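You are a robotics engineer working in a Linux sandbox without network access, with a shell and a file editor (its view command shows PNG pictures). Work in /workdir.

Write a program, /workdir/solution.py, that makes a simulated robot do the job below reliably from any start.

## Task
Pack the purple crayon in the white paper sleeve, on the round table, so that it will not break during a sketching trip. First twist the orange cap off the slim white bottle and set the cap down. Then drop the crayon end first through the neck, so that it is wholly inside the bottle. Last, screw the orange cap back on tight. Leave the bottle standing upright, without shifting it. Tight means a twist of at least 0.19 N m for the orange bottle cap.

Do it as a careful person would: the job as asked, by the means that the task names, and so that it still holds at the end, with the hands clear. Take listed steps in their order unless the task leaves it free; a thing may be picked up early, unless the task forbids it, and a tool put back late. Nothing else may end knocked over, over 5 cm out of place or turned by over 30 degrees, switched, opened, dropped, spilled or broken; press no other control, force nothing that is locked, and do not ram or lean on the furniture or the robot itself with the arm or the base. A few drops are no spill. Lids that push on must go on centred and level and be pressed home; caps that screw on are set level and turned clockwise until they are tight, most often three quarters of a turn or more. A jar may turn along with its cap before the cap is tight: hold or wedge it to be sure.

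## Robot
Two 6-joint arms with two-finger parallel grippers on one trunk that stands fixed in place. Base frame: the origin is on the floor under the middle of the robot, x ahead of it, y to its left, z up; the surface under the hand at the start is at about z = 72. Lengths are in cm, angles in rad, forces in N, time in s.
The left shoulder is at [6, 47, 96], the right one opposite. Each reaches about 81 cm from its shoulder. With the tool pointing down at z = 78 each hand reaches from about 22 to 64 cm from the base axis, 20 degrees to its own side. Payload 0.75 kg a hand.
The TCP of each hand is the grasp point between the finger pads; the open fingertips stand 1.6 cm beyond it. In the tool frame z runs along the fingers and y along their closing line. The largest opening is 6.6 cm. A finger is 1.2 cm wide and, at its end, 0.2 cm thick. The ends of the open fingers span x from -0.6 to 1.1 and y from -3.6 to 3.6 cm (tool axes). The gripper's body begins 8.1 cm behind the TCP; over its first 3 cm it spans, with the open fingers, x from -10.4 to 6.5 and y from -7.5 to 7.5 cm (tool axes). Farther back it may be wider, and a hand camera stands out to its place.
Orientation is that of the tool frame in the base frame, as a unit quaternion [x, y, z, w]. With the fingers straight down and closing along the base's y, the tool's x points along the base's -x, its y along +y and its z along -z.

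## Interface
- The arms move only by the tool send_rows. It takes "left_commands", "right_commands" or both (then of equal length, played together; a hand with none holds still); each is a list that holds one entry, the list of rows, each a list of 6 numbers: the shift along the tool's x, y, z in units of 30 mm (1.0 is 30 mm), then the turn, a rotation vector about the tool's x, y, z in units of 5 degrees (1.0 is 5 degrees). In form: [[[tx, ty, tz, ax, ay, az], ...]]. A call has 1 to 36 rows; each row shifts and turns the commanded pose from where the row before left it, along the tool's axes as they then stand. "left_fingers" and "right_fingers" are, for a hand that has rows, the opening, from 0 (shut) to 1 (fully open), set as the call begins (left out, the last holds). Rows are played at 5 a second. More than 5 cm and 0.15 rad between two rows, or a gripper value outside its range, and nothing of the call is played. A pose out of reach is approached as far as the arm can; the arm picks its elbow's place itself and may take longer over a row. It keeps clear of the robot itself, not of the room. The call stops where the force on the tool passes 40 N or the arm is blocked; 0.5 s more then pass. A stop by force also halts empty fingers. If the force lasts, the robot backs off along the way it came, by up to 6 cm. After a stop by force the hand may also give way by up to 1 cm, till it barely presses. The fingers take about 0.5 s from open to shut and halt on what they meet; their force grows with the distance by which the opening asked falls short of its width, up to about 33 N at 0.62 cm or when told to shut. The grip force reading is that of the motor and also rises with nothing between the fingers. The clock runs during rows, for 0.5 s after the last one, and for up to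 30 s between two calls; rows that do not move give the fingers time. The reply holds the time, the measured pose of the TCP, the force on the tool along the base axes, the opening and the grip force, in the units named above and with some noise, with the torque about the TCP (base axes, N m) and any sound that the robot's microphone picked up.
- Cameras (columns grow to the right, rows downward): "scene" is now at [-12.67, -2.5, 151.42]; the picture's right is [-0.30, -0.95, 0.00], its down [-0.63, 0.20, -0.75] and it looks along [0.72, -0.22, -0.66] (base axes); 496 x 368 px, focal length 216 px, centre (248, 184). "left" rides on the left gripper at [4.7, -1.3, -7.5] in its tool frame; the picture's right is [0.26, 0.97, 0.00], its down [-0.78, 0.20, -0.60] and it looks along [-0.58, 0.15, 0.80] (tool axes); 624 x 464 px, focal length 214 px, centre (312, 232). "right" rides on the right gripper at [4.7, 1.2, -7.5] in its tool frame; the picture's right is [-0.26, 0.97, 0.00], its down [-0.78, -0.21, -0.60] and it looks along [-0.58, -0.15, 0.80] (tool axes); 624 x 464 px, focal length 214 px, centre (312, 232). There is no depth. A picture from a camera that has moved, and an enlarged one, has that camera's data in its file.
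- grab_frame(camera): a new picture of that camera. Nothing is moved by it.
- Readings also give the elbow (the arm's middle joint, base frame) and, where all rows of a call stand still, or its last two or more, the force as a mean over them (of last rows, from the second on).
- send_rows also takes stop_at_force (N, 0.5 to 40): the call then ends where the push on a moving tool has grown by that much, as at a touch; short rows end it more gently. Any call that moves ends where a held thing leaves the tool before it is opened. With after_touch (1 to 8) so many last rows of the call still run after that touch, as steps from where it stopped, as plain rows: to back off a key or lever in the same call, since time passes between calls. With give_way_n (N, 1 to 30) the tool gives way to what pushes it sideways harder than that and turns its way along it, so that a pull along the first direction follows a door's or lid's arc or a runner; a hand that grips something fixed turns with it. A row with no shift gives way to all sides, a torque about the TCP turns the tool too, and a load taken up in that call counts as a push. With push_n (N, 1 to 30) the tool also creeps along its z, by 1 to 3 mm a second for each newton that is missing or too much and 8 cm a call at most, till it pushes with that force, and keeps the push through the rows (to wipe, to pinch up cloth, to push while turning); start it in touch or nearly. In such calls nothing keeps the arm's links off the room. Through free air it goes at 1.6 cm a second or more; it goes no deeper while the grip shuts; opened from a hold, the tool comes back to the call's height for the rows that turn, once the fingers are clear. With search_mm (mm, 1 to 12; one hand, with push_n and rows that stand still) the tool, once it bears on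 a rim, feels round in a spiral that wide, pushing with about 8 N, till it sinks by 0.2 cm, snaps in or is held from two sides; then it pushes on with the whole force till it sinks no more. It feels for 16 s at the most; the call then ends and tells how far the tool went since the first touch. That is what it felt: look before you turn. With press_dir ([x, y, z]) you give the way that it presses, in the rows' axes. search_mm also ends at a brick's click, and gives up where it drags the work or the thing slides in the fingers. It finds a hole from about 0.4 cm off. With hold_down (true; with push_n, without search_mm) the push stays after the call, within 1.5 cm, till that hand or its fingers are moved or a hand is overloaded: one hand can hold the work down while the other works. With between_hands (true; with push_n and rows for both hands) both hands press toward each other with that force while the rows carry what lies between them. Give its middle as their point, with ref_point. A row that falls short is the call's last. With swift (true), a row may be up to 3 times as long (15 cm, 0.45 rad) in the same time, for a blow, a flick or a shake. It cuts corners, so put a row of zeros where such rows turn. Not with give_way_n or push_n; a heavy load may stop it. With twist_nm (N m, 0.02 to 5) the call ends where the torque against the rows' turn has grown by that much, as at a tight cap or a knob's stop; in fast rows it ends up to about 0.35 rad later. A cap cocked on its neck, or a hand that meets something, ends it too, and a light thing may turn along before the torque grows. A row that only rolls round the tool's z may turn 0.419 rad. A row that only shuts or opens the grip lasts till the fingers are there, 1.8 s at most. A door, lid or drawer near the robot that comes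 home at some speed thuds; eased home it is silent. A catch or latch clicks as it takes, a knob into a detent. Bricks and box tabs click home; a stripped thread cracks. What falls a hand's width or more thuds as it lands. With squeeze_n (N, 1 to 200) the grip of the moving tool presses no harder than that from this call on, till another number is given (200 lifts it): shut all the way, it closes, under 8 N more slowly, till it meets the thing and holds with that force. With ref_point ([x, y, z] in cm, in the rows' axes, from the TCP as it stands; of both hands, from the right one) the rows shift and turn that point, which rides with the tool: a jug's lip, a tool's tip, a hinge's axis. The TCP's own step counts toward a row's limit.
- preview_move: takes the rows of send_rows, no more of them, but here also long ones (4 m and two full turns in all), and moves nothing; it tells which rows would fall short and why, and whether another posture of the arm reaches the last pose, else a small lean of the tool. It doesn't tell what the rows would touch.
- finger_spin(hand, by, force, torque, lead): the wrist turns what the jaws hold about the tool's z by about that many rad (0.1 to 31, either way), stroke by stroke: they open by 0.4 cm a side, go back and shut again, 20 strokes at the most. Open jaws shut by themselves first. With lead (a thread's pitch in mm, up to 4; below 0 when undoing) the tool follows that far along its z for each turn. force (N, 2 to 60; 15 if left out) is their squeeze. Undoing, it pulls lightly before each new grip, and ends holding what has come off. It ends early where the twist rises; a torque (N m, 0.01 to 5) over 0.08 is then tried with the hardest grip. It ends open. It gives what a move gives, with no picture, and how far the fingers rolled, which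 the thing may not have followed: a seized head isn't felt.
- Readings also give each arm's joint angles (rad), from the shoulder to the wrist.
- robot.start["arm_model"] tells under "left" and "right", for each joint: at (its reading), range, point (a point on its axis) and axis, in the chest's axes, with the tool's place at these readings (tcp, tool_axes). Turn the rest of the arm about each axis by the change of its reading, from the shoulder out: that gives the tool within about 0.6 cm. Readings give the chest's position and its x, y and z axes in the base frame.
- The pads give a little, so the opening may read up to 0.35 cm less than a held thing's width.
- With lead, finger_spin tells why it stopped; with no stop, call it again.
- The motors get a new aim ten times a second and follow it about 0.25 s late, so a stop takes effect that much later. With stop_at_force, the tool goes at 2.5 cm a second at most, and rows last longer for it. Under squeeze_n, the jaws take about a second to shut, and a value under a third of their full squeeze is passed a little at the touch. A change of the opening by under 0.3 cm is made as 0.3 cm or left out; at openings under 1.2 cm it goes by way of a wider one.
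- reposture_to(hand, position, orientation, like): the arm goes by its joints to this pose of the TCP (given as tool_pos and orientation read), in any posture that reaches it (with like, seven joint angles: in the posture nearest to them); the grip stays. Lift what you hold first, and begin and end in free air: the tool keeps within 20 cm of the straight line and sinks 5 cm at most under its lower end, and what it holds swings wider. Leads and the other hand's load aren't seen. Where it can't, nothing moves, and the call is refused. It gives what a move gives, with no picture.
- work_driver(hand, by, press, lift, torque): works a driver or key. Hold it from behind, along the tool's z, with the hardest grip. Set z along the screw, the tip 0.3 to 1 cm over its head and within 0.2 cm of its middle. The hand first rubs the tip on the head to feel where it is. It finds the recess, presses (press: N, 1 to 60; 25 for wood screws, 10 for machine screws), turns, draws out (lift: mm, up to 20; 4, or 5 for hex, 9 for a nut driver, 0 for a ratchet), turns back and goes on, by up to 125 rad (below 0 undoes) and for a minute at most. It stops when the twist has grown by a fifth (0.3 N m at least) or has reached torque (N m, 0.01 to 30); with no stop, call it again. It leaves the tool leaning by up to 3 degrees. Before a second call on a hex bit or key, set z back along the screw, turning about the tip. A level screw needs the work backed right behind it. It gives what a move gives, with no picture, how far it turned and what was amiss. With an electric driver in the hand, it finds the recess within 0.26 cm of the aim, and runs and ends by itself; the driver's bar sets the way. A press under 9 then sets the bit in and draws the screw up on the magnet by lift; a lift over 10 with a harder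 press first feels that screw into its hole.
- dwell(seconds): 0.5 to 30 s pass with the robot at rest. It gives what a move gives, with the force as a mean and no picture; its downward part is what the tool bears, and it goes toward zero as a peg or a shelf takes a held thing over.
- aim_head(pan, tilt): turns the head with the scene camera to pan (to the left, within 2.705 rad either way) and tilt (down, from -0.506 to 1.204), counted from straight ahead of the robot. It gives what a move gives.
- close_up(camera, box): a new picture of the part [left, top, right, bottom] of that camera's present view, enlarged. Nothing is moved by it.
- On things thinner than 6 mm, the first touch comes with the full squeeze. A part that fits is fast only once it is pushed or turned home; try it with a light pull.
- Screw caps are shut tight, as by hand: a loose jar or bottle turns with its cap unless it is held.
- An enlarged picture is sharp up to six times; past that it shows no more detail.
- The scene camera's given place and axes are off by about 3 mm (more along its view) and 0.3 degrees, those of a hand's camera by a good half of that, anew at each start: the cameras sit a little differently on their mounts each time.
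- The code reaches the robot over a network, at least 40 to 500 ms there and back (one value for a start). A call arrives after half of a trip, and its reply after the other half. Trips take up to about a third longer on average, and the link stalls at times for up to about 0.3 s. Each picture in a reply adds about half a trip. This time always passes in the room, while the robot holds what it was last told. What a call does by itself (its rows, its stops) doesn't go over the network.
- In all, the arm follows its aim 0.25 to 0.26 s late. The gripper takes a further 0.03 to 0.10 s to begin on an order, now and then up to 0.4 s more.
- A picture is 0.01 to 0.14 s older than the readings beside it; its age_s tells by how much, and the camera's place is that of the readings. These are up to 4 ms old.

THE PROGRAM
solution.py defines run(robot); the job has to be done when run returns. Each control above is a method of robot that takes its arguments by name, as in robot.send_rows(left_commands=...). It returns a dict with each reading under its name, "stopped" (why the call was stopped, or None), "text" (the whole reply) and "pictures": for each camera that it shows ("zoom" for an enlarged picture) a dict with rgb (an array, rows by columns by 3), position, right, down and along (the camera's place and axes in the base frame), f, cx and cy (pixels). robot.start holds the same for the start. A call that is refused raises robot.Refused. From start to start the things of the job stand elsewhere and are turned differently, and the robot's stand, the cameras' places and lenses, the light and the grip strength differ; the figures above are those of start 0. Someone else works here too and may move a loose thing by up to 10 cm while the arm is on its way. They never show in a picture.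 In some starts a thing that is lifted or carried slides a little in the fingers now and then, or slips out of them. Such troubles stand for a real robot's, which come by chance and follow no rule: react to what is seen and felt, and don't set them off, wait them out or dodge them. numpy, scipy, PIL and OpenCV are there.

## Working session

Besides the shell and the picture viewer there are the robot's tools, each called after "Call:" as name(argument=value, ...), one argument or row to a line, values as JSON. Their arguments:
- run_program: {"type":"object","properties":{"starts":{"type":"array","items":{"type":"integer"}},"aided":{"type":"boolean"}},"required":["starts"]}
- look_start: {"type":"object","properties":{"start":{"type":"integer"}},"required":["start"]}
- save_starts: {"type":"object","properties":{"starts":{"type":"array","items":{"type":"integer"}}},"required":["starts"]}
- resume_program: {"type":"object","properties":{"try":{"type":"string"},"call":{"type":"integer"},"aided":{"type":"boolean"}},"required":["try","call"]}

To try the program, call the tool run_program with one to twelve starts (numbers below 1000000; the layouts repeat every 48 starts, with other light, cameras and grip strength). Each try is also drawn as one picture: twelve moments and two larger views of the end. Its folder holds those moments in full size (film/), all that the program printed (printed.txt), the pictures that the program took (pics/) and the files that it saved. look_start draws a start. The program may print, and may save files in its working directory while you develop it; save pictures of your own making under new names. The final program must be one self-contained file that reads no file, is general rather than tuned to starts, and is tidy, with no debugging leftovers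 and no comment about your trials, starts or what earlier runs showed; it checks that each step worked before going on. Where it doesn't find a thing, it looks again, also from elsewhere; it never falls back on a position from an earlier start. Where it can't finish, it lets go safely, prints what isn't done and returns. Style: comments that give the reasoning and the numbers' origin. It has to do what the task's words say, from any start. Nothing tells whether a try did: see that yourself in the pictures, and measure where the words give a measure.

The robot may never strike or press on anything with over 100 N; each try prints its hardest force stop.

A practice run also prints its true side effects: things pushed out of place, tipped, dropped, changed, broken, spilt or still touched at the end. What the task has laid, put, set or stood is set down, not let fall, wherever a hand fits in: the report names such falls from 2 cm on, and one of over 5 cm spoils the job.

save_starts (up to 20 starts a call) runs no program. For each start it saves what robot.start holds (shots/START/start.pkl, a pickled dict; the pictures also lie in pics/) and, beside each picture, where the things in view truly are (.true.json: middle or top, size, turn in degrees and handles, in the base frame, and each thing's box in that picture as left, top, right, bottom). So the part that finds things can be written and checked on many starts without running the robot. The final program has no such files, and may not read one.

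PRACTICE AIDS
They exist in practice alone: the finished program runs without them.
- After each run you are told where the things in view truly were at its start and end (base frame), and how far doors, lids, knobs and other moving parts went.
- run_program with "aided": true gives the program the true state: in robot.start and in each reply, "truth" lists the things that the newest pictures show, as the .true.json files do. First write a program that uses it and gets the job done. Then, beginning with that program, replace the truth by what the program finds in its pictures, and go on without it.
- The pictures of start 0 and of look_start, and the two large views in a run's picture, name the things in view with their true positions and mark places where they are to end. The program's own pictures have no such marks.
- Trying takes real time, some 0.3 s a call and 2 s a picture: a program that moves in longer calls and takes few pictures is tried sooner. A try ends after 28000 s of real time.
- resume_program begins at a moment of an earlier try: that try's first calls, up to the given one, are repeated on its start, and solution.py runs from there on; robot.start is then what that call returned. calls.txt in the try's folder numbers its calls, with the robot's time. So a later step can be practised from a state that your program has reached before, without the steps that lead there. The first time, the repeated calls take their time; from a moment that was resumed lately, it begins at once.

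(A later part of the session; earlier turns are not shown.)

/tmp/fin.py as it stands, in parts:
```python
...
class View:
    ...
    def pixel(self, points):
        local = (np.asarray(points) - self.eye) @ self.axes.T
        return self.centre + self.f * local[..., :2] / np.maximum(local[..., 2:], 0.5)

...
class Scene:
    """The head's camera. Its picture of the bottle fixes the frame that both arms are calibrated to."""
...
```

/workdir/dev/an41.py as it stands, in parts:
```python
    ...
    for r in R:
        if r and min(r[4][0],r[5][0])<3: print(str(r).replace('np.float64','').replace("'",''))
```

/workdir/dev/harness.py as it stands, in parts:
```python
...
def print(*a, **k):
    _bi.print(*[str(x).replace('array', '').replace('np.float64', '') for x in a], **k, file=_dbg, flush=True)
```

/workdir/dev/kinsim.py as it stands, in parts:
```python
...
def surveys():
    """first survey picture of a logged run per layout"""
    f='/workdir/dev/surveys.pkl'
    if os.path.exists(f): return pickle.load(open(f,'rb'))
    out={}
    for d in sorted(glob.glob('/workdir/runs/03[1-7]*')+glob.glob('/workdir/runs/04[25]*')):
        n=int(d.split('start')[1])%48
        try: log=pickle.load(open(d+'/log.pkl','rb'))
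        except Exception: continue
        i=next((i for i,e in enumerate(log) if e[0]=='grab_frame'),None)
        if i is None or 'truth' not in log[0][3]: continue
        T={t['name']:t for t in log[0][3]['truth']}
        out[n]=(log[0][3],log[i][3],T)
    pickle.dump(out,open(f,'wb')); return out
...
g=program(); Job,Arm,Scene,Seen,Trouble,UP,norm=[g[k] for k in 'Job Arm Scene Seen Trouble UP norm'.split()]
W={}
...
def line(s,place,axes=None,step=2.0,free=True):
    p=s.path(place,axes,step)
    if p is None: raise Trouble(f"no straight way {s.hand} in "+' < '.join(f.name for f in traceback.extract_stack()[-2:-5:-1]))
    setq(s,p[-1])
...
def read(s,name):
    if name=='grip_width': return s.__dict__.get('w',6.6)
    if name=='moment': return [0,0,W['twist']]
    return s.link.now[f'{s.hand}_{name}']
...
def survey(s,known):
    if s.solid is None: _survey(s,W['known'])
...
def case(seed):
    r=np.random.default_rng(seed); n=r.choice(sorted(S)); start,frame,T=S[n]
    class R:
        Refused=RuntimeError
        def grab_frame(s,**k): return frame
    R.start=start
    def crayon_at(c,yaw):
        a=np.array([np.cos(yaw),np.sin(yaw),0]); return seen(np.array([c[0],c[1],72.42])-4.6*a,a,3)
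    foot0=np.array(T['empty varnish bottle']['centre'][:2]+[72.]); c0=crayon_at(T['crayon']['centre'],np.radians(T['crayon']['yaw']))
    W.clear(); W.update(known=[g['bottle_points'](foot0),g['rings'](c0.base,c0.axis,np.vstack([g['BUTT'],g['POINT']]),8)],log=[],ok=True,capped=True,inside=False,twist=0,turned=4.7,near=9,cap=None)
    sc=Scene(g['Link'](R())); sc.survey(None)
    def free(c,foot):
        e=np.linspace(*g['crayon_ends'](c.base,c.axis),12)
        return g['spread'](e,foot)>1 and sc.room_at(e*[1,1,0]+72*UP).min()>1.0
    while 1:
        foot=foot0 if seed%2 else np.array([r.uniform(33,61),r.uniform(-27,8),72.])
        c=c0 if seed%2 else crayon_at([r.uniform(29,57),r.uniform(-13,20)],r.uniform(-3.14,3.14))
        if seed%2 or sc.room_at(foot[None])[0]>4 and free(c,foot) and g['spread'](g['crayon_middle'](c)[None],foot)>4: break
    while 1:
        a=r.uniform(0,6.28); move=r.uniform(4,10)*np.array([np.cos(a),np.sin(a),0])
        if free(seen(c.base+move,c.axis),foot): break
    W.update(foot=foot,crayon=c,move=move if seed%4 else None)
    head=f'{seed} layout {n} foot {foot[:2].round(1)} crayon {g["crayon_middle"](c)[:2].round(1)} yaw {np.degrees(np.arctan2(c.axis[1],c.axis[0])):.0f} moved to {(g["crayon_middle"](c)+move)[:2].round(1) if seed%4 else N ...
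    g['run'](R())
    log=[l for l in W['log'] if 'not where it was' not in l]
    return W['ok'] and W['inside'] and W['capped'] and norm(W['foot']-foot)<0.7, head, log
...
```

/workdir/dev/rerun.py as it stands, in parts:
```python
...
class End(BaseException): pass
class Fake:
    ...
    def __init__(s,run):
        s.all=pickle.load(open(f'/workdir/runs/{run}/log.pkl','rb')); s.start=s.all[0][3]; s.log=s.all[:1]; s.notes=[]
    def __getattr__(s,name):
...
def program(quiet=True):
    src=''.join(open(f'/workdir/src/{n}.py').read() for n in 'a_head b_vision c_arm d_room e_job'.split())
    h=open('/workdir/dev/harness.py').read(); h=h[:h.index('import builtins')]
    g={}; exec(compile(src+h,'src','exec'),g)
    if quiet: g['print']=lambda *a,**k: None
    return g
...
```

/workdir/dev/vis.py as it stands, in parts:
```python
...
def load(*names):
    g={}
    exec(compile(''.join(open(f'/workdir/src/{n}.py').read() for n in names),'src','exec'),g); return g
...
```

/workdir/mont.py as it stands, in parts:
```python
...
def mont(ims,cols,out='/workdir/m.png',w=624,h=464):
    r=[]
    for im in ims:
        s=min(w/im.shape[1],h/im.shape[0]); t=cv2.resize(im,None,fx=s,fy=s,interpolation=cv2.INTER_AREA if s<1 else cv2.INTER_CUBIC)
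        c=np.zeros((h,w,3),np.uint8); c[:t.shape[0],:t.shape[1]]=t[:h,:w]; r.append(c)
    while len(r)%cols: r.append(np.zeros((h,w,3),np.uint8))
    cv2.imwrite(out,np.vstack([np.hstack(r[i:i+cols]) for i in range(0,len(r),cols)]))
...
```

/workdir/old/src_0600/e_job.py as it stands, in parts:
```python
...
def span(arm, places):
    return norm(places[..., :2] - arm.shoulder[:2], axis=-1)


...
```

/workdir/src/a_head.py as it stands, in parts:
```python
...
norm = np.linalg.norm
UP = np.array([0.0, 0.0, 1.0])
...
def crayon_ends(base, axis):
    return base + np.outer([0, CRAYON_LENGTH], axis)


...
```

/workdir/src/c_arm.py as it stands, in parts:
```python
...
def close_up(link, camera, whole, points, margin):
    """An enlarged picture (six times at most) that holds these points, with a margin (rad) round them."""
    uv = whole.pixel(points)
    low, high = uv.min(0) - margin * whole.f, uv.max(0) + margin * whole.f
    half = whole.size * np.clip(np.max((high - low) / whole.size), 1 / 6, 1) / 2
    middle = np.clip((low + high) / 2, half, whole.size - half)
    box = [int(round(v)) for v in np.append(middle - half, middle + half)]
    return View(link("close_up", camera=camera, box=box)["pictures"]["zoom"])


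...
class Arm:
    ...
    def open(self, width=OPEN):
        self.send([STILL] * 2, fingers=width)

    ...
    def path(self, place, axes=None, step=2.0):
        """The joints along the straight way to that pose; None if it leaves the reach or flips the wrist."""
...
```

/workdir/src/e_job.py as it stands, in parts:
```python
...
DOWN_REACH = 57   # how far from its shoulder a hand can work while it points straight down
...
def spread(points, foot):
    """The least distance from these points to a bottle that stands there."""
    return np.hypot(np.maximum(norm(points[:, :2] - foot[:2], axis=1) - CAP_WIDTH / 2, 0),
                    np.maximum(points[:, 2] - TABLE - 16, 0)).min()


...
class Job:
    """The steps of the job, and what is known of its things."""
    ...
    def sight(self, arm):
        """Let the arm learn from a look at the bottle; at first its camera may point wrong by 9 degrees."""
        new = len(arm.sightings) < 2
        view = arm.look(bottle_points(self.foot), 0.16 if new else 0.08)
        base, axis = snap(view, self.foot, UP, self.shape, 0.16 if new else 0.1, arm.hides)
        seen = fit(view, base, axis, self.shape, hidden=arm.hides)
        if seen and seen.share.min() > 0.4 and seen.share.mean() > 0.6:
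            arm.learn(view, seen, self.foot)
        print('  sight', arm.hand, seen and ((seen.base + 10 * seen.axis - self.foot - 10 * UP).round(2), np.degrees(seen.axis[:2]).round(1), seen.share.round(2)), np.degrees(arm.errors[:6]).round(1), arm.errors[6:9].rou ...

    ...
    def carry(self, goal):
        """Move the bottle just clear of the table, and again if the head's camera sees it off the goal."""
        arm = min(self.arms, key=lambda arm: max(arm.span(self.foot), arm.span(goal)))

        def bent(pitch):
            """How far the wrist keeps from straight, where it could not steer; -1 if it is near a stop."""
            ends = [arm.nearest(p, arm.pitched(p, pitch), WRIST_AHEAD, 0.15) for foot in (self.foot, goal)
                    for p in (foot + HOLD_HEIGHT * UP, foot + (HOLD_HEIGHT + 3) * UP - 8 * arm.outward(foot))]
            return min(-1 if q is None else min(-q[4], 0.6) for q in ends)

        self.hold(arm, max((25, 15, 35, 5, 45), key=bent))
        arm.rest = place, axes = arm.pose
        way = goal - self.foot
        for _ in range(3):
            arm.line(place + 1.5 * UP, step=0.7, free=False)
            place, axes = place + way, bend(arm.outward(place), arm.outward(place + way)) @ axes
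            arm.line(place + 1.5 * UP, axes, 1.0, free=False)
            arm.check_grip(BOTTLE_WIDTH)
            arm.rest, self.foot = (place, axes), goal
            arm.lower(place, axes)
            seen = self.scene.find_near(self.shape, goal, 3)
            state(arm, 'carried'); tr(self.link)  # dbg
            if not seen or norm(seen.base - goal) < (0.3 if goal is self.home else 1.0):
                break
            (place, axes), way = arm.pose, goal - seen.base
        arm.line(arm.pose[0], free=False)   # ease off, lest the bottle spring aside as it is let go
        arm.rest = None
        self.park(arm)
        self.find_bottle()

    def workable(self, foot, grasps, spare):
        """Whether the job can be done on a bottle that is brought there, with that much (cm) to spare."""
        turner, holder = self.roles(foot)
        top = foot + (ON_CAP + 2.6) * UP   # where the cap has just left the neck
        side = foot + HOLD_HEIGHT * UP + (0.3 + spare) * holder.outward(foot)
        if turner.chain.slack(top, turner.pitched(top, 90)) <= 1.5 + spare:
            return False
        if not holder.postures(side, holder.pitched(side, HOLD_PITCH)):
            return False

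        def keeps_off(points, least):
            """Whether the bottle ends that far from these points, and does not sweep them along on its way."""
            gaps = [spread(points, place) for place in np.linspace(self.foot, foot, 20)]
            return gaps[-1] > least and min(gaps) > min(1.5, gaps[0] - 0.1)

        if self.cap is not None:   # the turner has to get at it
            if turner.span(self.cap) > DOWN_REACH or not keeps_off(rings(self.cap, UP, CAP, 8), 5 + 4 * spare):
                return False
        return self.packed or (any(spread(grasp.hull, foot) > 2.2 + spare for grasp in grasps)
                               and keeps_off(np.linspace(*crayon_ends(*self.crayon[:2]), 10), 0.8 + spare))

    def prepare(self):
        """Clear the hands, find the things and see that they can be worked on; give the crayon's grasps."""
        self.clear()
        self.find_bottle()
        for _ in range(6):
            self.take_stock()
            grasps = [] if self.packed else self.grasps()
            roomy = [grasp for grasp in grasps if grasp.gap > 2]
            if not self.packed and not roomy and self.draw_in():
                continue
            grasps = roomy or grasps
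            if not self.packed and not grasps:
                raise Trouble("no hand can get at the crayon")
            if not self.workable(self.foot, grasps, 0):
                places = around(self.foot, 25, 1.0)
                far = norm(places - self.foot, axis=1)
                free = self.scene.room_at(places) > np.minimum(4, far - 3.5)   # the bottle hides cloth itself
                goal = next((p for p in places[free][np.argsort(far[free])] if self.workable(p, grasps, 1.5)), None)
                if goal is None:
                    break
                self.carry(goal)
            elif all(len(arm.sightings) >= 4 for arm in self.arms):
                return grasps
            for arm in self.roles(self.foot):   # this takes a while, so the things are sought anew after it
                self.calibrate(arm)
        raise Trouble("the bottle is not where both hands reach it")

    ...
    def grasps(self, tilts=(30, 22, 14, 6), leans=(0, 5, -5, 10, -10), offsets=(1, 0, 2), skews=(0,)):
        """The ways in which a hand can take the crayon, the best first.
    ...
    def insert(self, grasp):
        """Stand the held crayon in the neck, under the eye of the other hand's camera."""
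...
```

```bash
cd /workdir; python - <<'EOF'
p='/workdir/src/e_job.py'; s=open(p).read()
old=s[s.index("\n        def keeps_off(points, least):"):s.index("    def prepare(self):")]
new='''        if self.cap is not None:
            # the turner has to get at the loose cap, and the bottle must not sweep it along on the way
            gaps = [norm(place - self.cap) for place in np.linspace(self.foot, foot, 20)]
            if turner.span(self.cap) > DOWN_REACH or gaps[-1] < 8 + 4 * spare or min(gaps) < min(4.5, gaps[0] - 0.1):
                return False
        return self.packed or (spread(np.linspace(*crayon_ends(*self.crayon[:2]), 10), foot) > 0.8 + spare
                               and any(spread(grasp.hull, foot) > 2.2 + spare for grasp in grasps))

'''
s=s.replace(old,new)
s=s.replace("arm.line(place + 1.5 * UP, step=0.7, free=False)","arm.line(place + 1.8 * UP, step=0.7, free=False)").replace("arm.line(place + 1.5 * UP, axes, 1.0, free=False)","arm.line(place + 1.8 * UP, axes, 1.0, free=False)")
s=s.replace('"""Move the bottle just clear of the table, and again if the head\'s camera sees it off the goal."""','"""Move the bottle, just high enough to pass over the crayon; and again if it is seen off the goal."""')
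open(p,'w').write(s)
EOF
for s in 3452 3460 3500 3567 3986; do python dev/kinsim.py $s 1; done
cat > dev/an56.py <<'EOF'
import sys; sys.path.insert(0,'/workdir/dev')
from kinsim import *
_d=Job.draw_in
def d(self):
    r=_d(self)
    if not any('False' in l for l in W['log']): return r
    print('foot',self.foot,'cap',self.cap,'crayon',g['crayon_middle'](self.crayon))
    G=self.grasps(); print('packing grasps',len(G),[(x.arm.hand,x.tilt,round(x.gap,1)) for x in G[:6]])
    G=self.grasps((36, -42), (0, 8, -8), (2.5, 1), (0, 20, -20, 40, -40, 55, -55))
    print('draw grasps',len(G),[(x.arm.hand,x.tilt,x.skew,round(x.gap,1),round(g['spread'](x.hull,self.foot),1)) for x in G[:10]])
    gap=self.scene.gap; self.scene.gap=lambda p:5
    G=self.grasps(); print('packing grasps without gap',len(G),[(x.arm.hand,x.tilt,round(gap(x.hull),1)) for x in G[:6]])
    G=self.grasps((36, -42), (0, 8, -8), (2.5, 1), (0, 20, -20, 40, -40, 55, -55))
    print('draw grasps without gap',len(G),[(x.arm.hand,x.tilt,x.skew,round(gap(x.hull),1),round(g['spread'](x.hull,self.foot),1)) for x in G[:10]])
    P=self.scene.solid.data; c=g['crayon_middle'](self.crayon); near=P[norm(P[:,:2]-c[:2],axis=1)<16]
    if len(near): print('solid near',len(near),near.min(0),near.max(0))
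    raise End('x')
Job.draw_in=d
for s in sys.argv[1:]:
    print('==',s)
    try: case(int(s))
    except End: pass
EOF
python dev/an56.py 3198 3466 3846 3459 3163 3633 1582| sed 's/np.float64//g'
```

```text
bad 0 with troubles 0 of 1
bad 0 with troubles 0 of 1
bad 0 with troubles 0 of 1
bad 0 with troubles 0 of 1
bad 0 with troubles 0 of 1
== 3198
foot [43.08 -8.39 72.  ] cap None crayon [31.03  7.15 72.42]
packing grasps 0 []
draw grasps 14 [('right', -42, -40, (2.4), (0.0)), ('right', 36, -55, (2.9), (0.0)), ('right', -42, -55, (3.3), (0.0)), ('right', 36, -40, (2.0), (0.0)), ('right', 36, -55, (2.9), (0.0)), ('right', -42, -55, (3.3), (0.0)), ('right', -42, -55, (2.2), (0.1)), ('right', -42, -55, (3.3), (0.0)), ('right', 36, -55, (1.9), (0.3)), ('right', -42, -55, (2.2), (0.0))]
packing grasps without gap 59 [('left', 22, (0.3)), ('left', 30, (0.4)), ('left', 22, (0.3)), ('left', 22, (0.2)), ('left', 14, (0.4)), ('left', 30, (0.4))]
draw grasps without gap 48 [('left', 36, 20, (0.2), (8.4)), ('left', -42, 20, (0.4), (8.5)), ('left', 36, 0, (0.5), (6.8)), ('left', 36, 20, (0.2), (7.9)), ('left', 36, 20, (0.5), (9.3)), ('left', 36, 20, (0.3), (7.0)), ('left', -42, 20, (0.2), (9.3)), ('left', 36, 20, (0.4), (8.9)), ('left', -42, 20, (0.4), (9.0)), ('left', 36, 40, (0.3), (10.1))]
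solid near 74 [31. 10. 72.] [34. 13. 81.]
== 3466
foot [40.39  2.64 72.  ] cap None crayon [52.41  3.52 72.42]
packing grasps 0 []
draw grasps 20 [('right', 36, -40, (4.7), (3.4)), ('right', -42, -40, (3.8), (2.5)), ('right', 36, -40, (4.1), (1.1)), ('right', -42, -40, (4.9), (3.6)), ('right', 36, -40, (4.7), (2.2)), ('right', -42, -40, (4.4), (1.3)), ('right', -42, -40, 5.0, (2.4)), ('right', -42, -40, (4.7), (4.8)), ('right', 36, -55, (4.9), (0.9)), ('right', 36, -55, (4.7), (2.2))]
packing grasps without gap 33 [('left', 22, (0.2)), ('left', 30, (0.2)), ('left', 22, (0.3)), ('left', 22, (0.2)), ('left', 30, (0.2)), ('left', 30, (0.2))]
draw grasps without gap 51 [('left', 36, 0, (0.2), (2.8)), ('left', -42, 0, (0.1), (3.3)), ('left', 36, 0, (0.3), (3.4)), ('left', 36, -20, (0.1), (5.2)), ('left', -42, 0, (0.3), (4.2)), ('left', -42, -20, (0.2), (6.2)), ('left', 36, 0, (0.2), (1.7)), ('left', 36, 0, (0.2), (4.1)), ('left', 36, -20, (0.1), (6.1)), ('left', -42, 0, (0.2), (4.4))]
solid near 3668 [54.  5. 72.] [68. 16. 99.]
== 3846
foot [ 50.34 -12.8   72.  ] cap [ 39.84 -26.3   72.  ] crayon [58.26 -4.01 72.42]
packing grasps 0 []
draw grasps 18 [('right', -42, 20, 5.0, (0.2)), ('right', 36, 20, 5.0, (0.0)), ('right', -42, 20, 5.0, (0.0)), ('right', 36, 20, 5.0, (0.0)), ('right', -42, 20, 5.0, (0.0)), ('right', 36, 40, 5.0, (0.0)), ('right', -42, 40, 5.0, (0.0)), ('right', 36, 40, 5.0, (0.0)), ('right', -42, 40, 5.0, (0.0)), ('right', 36, 40, 5.0, (0.0))]
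packing grasps without gap 0 []
draw grasps without gap 18 [('right', -42, 20, 5.0, (0.2)), ('right', 36, 20, 5.0, (0.0)), ('right', -42, 20, 5.0, (0.0)), ('right', 36, 20, 5.0, (0.0)), ('right', -42, 20, 5.0, (0.0)), ('right', 36, 40, 5.0, (0.0)), ('right', -42, 40, 5.0, (0.0)), ('right', 36, 40, 5.0, (0.0)), ('right', -42, 40, 5.0, (0.0)), ('right', 36, 40, 5.0, (0.0))]
solid near 1652 [61.  4. 72.] [72. 11. 99.]
== 3459
foot [ 49.4 -19.2  72. ] cap None crayon [58.97 -1.03 72.42]
packing grasps 0 []
draw grasps 5 [('right', -42, -40, 5.0, (0.1)), ('right', -42, -40, 5.0, (0.0)), ('right', -42, -55, 5.0, (0.2)), ('right', -42, -55, 5.0, (0.1)), ('right', -42, -55, 5.0, (0.0))]
packing grasps without gap 0 []
draw grasps without gap 8 [('left', -42, 20, (0.2), (17.9)), ('right', -42, -40, 5.0, (0.1)), ('left', -42, 40, (1.1), (14.8)), ('right', -42, -40, 5.0, (0.0)), ('right', -42, -55, 5.0, (0.2)), ('right', -42, -55, 5.0, (0.1)), ('left', -42, 55, (1.0), (15.2)), ('right', -42, -55, 5.0, (0.0))]
solid near 2032 [ 58. -11.  72.] [72. 14. 99.]
== 3163
foot [36.3 -7.4 72. ] cap [ 46.8 -19.4  72. ] crayon [55.36  7.51 72.42]
packing grasps 0 []
draw grasps 0 []
packing grasps without gap 8 [('left', 22, (0.2)), ('left', 30, (0.2)), ('left', 22, (0.2)), ('left', 22, (0.2)), ('left', 14, (0.1)), ('left', 30, (0.2))]
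draw grasps without gap 25 [('left', 36, 20, (0.3), (19.9)), ('left', 36, 20, (0.2), (21.3)), ('left', 36, 0, (0.2), (22.1)), ('left', 36, 20, (0.2), (19.2)), ('left', -42, 20, (0.2), (20.3)), ('left', 36, 20, (0.2), (20.6)), ('left', -42, 20, (0.3), (21.6)), ('left', 36, 40, (0.3), (17.4)), ('left', -42, 20, (0.1), (20.5)), ('left', -42, 20, (0.2), (19.3))]
solid near 3164 [59.  8. 72.] [71. 18. 99.]
== 3633
foot [ 39.2 -10.2  72. ] cap [ 31.7 -25.2  72. ] crayon [58.65  0.39 72.42]
packing grasps 0 []
draw grasps 8 [('right', -42, -20, 5.0, (3.5)), ('right', 36, -20, 5.0, (4.5)), ('right', -42, 0, 5.0, (5.0)), ('right', -42, -20, 5.0, (5.9)), ('right', -42, -40, 5.0, (0.6)), ('right', 36, -40, 5.0, (1.7)), ('right', -42, -40, 5.0, (0.5)), ('right', -42, -55, 5.0, (0.3))]
packing grasps without gap 0 []
draw grasps without gap 11 [('right', -42, -20, 5.0, (3.5)), ('right', 36, -20, 5.0, (4.5)), ('right', -42, 0, 5.0, (5.0)), ('right', -42, -20, 5.0, (5.9)), ('right', -42, -40, 5.0, (0.6)), ('right', 36, -40, 5.0, (1.7)), ('right', -42, -40, 5.0, (0.5)), ('left', -42, 55, (0.3), (15.6)), ('left', -42, 55, (0.3), (13.1)), ('left', -42, 55, (0.0), (14.5))]
solid near 1356 [60.  8. 72.] [72. 16. 99.]
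== 1582
foot [49.46  5.32 72.  ] cap None crayon [54.27  9.45 72.42]
packing grasps 0 []
draw grasps 13 [('left', 36, -40, 5.0, (0.0)), ('left', -42, -40, (4.3), (0.0)), ('left', 36, -40, 5.0, (0.0)), ('left', -42, -40, 5.0, (0.0)), ('left', 36, -55, (4.2), (0.0)), ('left', -42, -55, (4.1), (0.0)), ('left', 36, -55, 5.0, (0.0)), ('left', -42, -55, 5.0, (0.0)), ('left', 36, -55, (4.2), (0.0)), ('left', -42, -55, (3.9), (0.0))]
packing grasps without gap 12 [('left', 22, (0.1)), ('left', 30, (0.2)), ('left', 22, (0.2)), ('left', 22, (0.1)), ('left', 14, (0.2)), ('left', 30, (0.2))]
draw grasps without gap 41 [('left', 36, 20, (0.2), (3.3)), ('left', 36, 20, (0.2), (4.8)), ('left', -42, 20, (0.3), (3.5)), ('left', 36, 20, (0.2), (3.3)), ('left', -42, 20, (0.2), (5.0)), ('left', 36, 20, (0.2), (4.8)), ('left', -42, 20, (0.1), (2.9)), ('left', 36, 40, (0.4), (2.4)), ('left', -42, 20, (0.1), (4.4)), ('left', 36, 40, (0.2), (3.9))]
solid near 3057 [58.  8. 72.] [70. 19. 99.]
```

```bash
cd /workdir; cat > dev/an57.py <<'EOF'
import sys; sys.path.insert(0,'/workdir/dev')
from rerun import *
import glob
g=program(); Scene=g['Scene']; ims=[]
for d in sorted(glob.glob('/workdir/runs/03[1-7]*')+glob.glob('/workdir/runs/04[2-9]*')+glob.glob('/workdir/runs/0[5-9]*')):
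    try: log=pickle.load(open(d+'/log.pkl','rb'))
    except Exception: continue
    i=next((i for i,e in enumerate(log) if e[0]=='grab_frame'),None)
    if i is None or 'truth' not in log[0][3]: continue
    T={t['name']:t for t in log[0][3]['truth']}
    class R:
        Refused=RuntimeError; start=log[0][3]
        def grab_frame(s,**k): return log[i][3]
    foot=np.array(T['empty varnish bottle']['centre'][:2]+[72.]); y=np.radians(T['crayon']['yaw']); a=np.array([np.cos(y),np.sin(y),0])
    sc=Scene(g['Link'](R())); sc.survey([g['bottle_points'](foot),g['rings'](np.array(T['crayon']['centre'])-4.6*a,a,np.vstack([g['BUTT'],g['POINT']]),8)])
    P=sc.solid.data; near=P[(P[:,0]<52)&(np.abs(P[:,1])<30)]
    if len(near):
        print(d[14:],len(near),near.min(0),near.max(0))
        im=cv2.resize(np.ascontiguousarray(log[i][3]['pictures']['scene']['rgb'][:,:,::-1]),None,fx=3,fy=3,interpolation=cv2.INTER_CUBIC)
        for u in sc.whole.pixel(near[near[:,2]<72.5]): cv2.circle(im,tuple(((u+.5)*3).astype(int)),1,(0,0,255),-1)
        c=(sc.whole.pixel(np.array([42,0,72.]))*3).astype(int); im=np.ascontiguousarray(im[c[1]-200:c[1]+148,max(c[0]-234,0):c[0]+234]); cv2.putText(im,d[14:],(3,14),0,0.5,(0,255,255),1); ims.append(im)
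mont(ims[:12],4,w=468,h=348)
EOF
python dev/an57.py
```

```text
031_start10 74 [31. 10. 72.] [34. 13. 81.]
031_start13 17 [34. 14. 72.] [35. 15. 78.]
031_start19 41 [34. 14. 72.] [37. 15. 81.]
031_start20 5 [36. 14. 72.] [36. 14. 76.]
031_start8 5 [32. 17. 72.] [32. 17. 76.]
033_start27 12 [32. 17. 72.] [32. 18. 77.]
033_start29 6 [ 43. -18.  72.] [ 43. -18.  77.]
033_start54 17 [34. -5. 72.] [45. 18. 78.]
035_start27 11 [32. 17. 72.] [32. 18. 77.]
035_start29 6 [ 43. -18.  72.] [ 43. -18.  77.]
036_start1 17 [35. 14. 72.] [37. 15. 77.]
037_start0 25 [31. 17. 72.] [34. 18. 79.]
037_start57 18 [30. 17. 72.] [31. 18. 78.]
037_start59 5 [32. 17. 72.] [32. 17. 76.]
042_start48 10 [ 39. -14.  72.] [44. -1. 76.]
042_start52 16 [32. 11. 72.] [33. 13. 77.]
043_start13 10 [35. 14. 72.] [35. 15. 76.]
044_start13 10 [35. 14. 72.] [35. 15. 76.]
045_start100 5 [32. 11. 72.] [32. 11. 76.]
045_start102 3091 [  1. -14.  72.] [33. 29. 99.]
```

View /workdir/m.png

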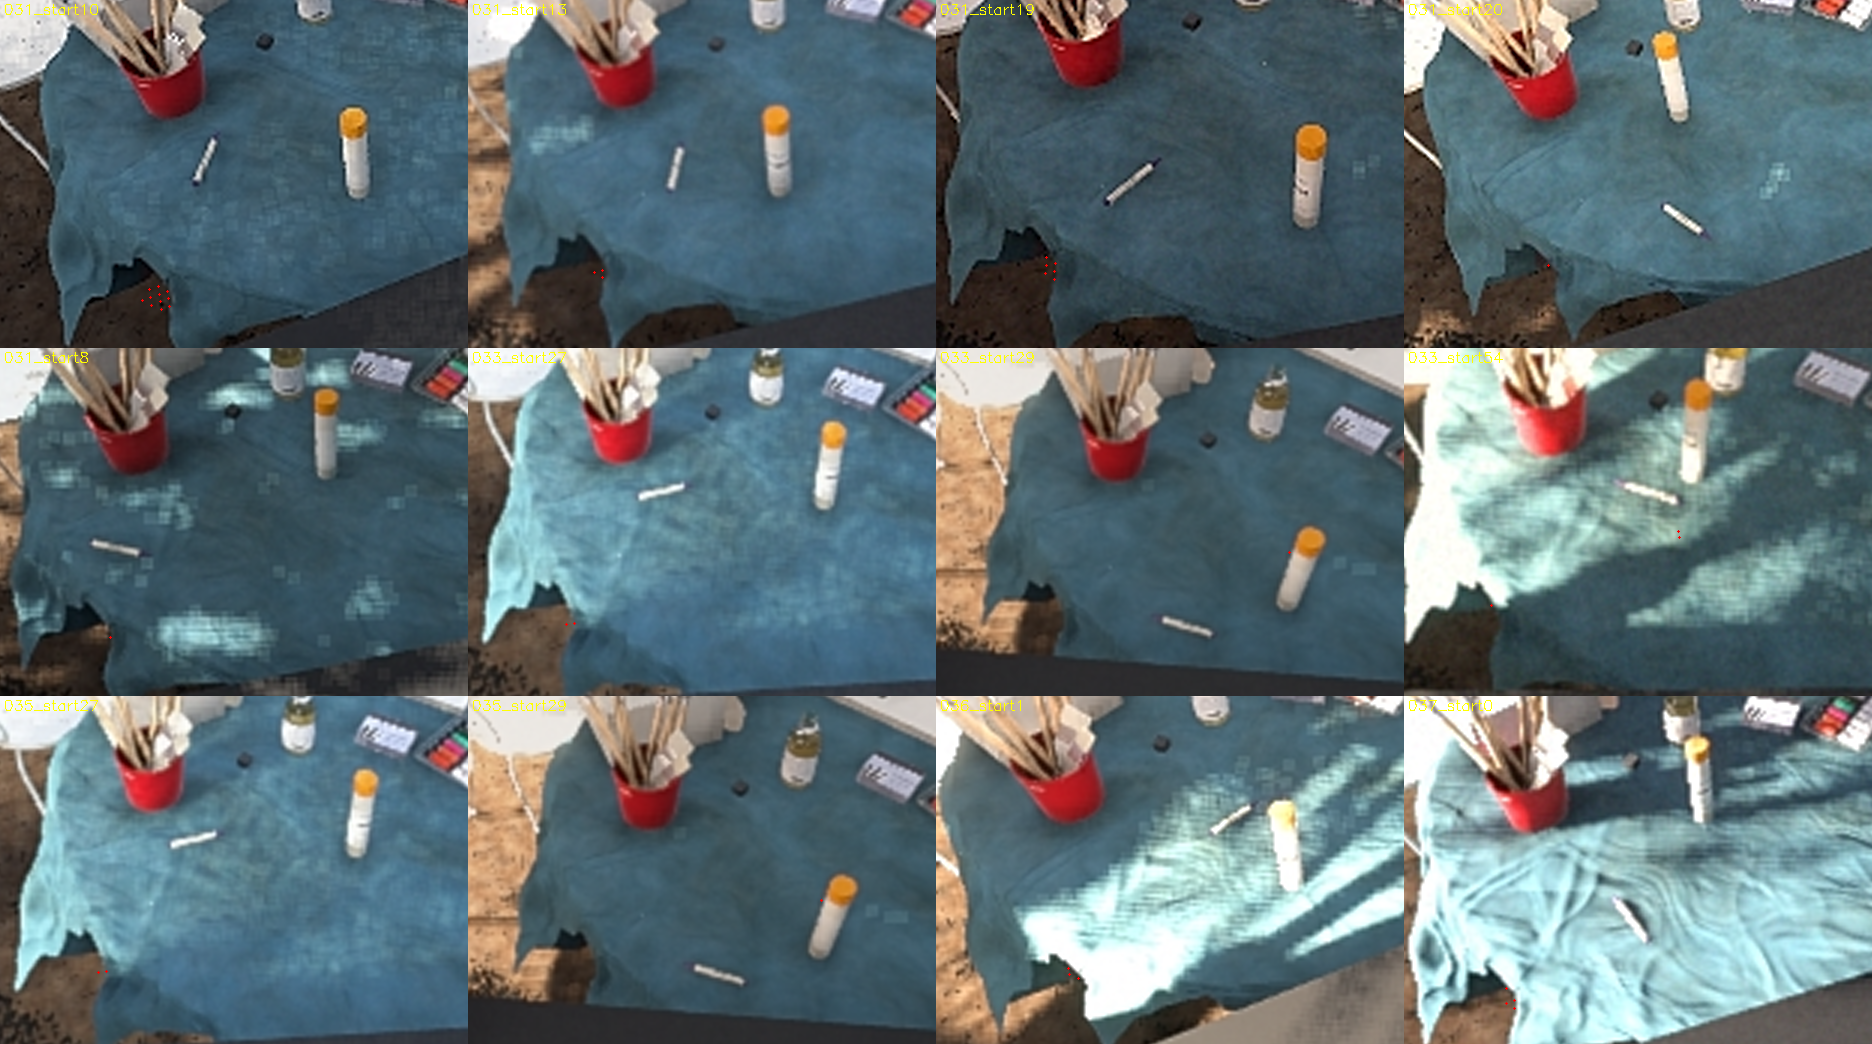

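```bash
cd /workdir && ls && wc -l src/* && cat mk.sh final.sh && ls dev old runs | head -200
```

```text
__pycache__
dev
final.sh
lay.py
m.png
m_010_start17.png
m_010_start19.png
mk.sh
mont.py
old
pics
runs
shots
solution.py
src
start0
  108 src/a_head.py
  302 src/b_vision.py
  351 src/c_arm.py
   67 src/d_room.py
  791 src/e_job.py
 1619 total
cat src/a_head.py src/b_vision.py src/c_arm.py src/d_room.py src/e_job.py dev/harness.py dev/$1.py > solution.py; python -m py_compile solution.py
cat src/a_head.py src/b_vision.py src/c_arm.py src/d_room.py src/e_job.py | grep -v '# dbg$' > ${1:-solution.py}; python -m py_compile ${1:-solution.py}
dev:
an1.py
an10.py
an11.py
an12.py
an13.py
an14.py
an15.py
an16.py
an17.py
an18.py
an19.py
an2.py
an20.py
an21.py
an22.py
an23.py
an24.py
an25.py
an26.py
an3.py
an30.py
an31.py
an32.py
an33.py
an34.py
an4.py
an40.py
an41.py
an42.py
an43.py
an44.py
an5.py
an50.py
an51.py
an52.py
an53.py
an54.py
an55.py
an56.py
an57.py
an6.py
an7.py
an8.py
an9.py
base.py
body.py
brief.sh
cal.pkl
drawin.py
e1.py
e10.py
e11.py
e12.py
e13.py
e14.py
e15.py
e2.py
e3.py
e4.py
e5.py
e6.py
e7.py
e8.py
e9.py
edges.py
full.py
harness.py
kin.py
kinsim.py
layouts.pkl
rerun.py
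rim.py
show.py
slip.py
sum.sh
surveys.pkl
vis.py
weak.py

old:
src1
src2
src3
src_0410
src_0500
src_0600
src_0610
src_0620

runs:
003_start13
004_start13
005_start13
006_start13
007_start13
008_start13
009_start13
010_start17
010_start19
011_start19
012_start19
013_start0
013_start1
013_start11
013_start12
013_start15
013_start22
013_start23
013_start30
013_start32
013_start5
013_start6
013_start9
014_start0
015_start0
016_start13
016_start20
017_start13
018_start13
018_start20
019_start13
019_start26
020_start17
020_start26
021_start13
021_start26
022_start13
022_start2
023_start0
023_start1
023_start3
023_start6
024_start0
024_start11
024_start2
024_start5
024_start7
024_start9
025_start0
025_start9
026_start11
026_start12
026_start14
026_start15
026_start16
026_start18
026_start2
026_start21
026_start22
026_start5
026_start7
026_start9
027_start10
027_start13
027_start14
027_start16
027_start17
027_start19
027_start20
027_start23
027_start24
027_start25
027_start4
027_start8
028_start16
029_start14
029_start16
030_start16
030_start4
031_start10
031_start13
031_start17
031_start19
031_start20
031_start23
031_start24
031_start25
031_start26
031_start8
032_start23
032_start24
033_start27
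033_start28
033_start29
033_start30
033_start31
033_start32
033_start33
033_start49
033_start51
033_start54
034_start31
035_start27
035_start29
036_start1
036_start75
037_start0
037_start28
037_start31
```

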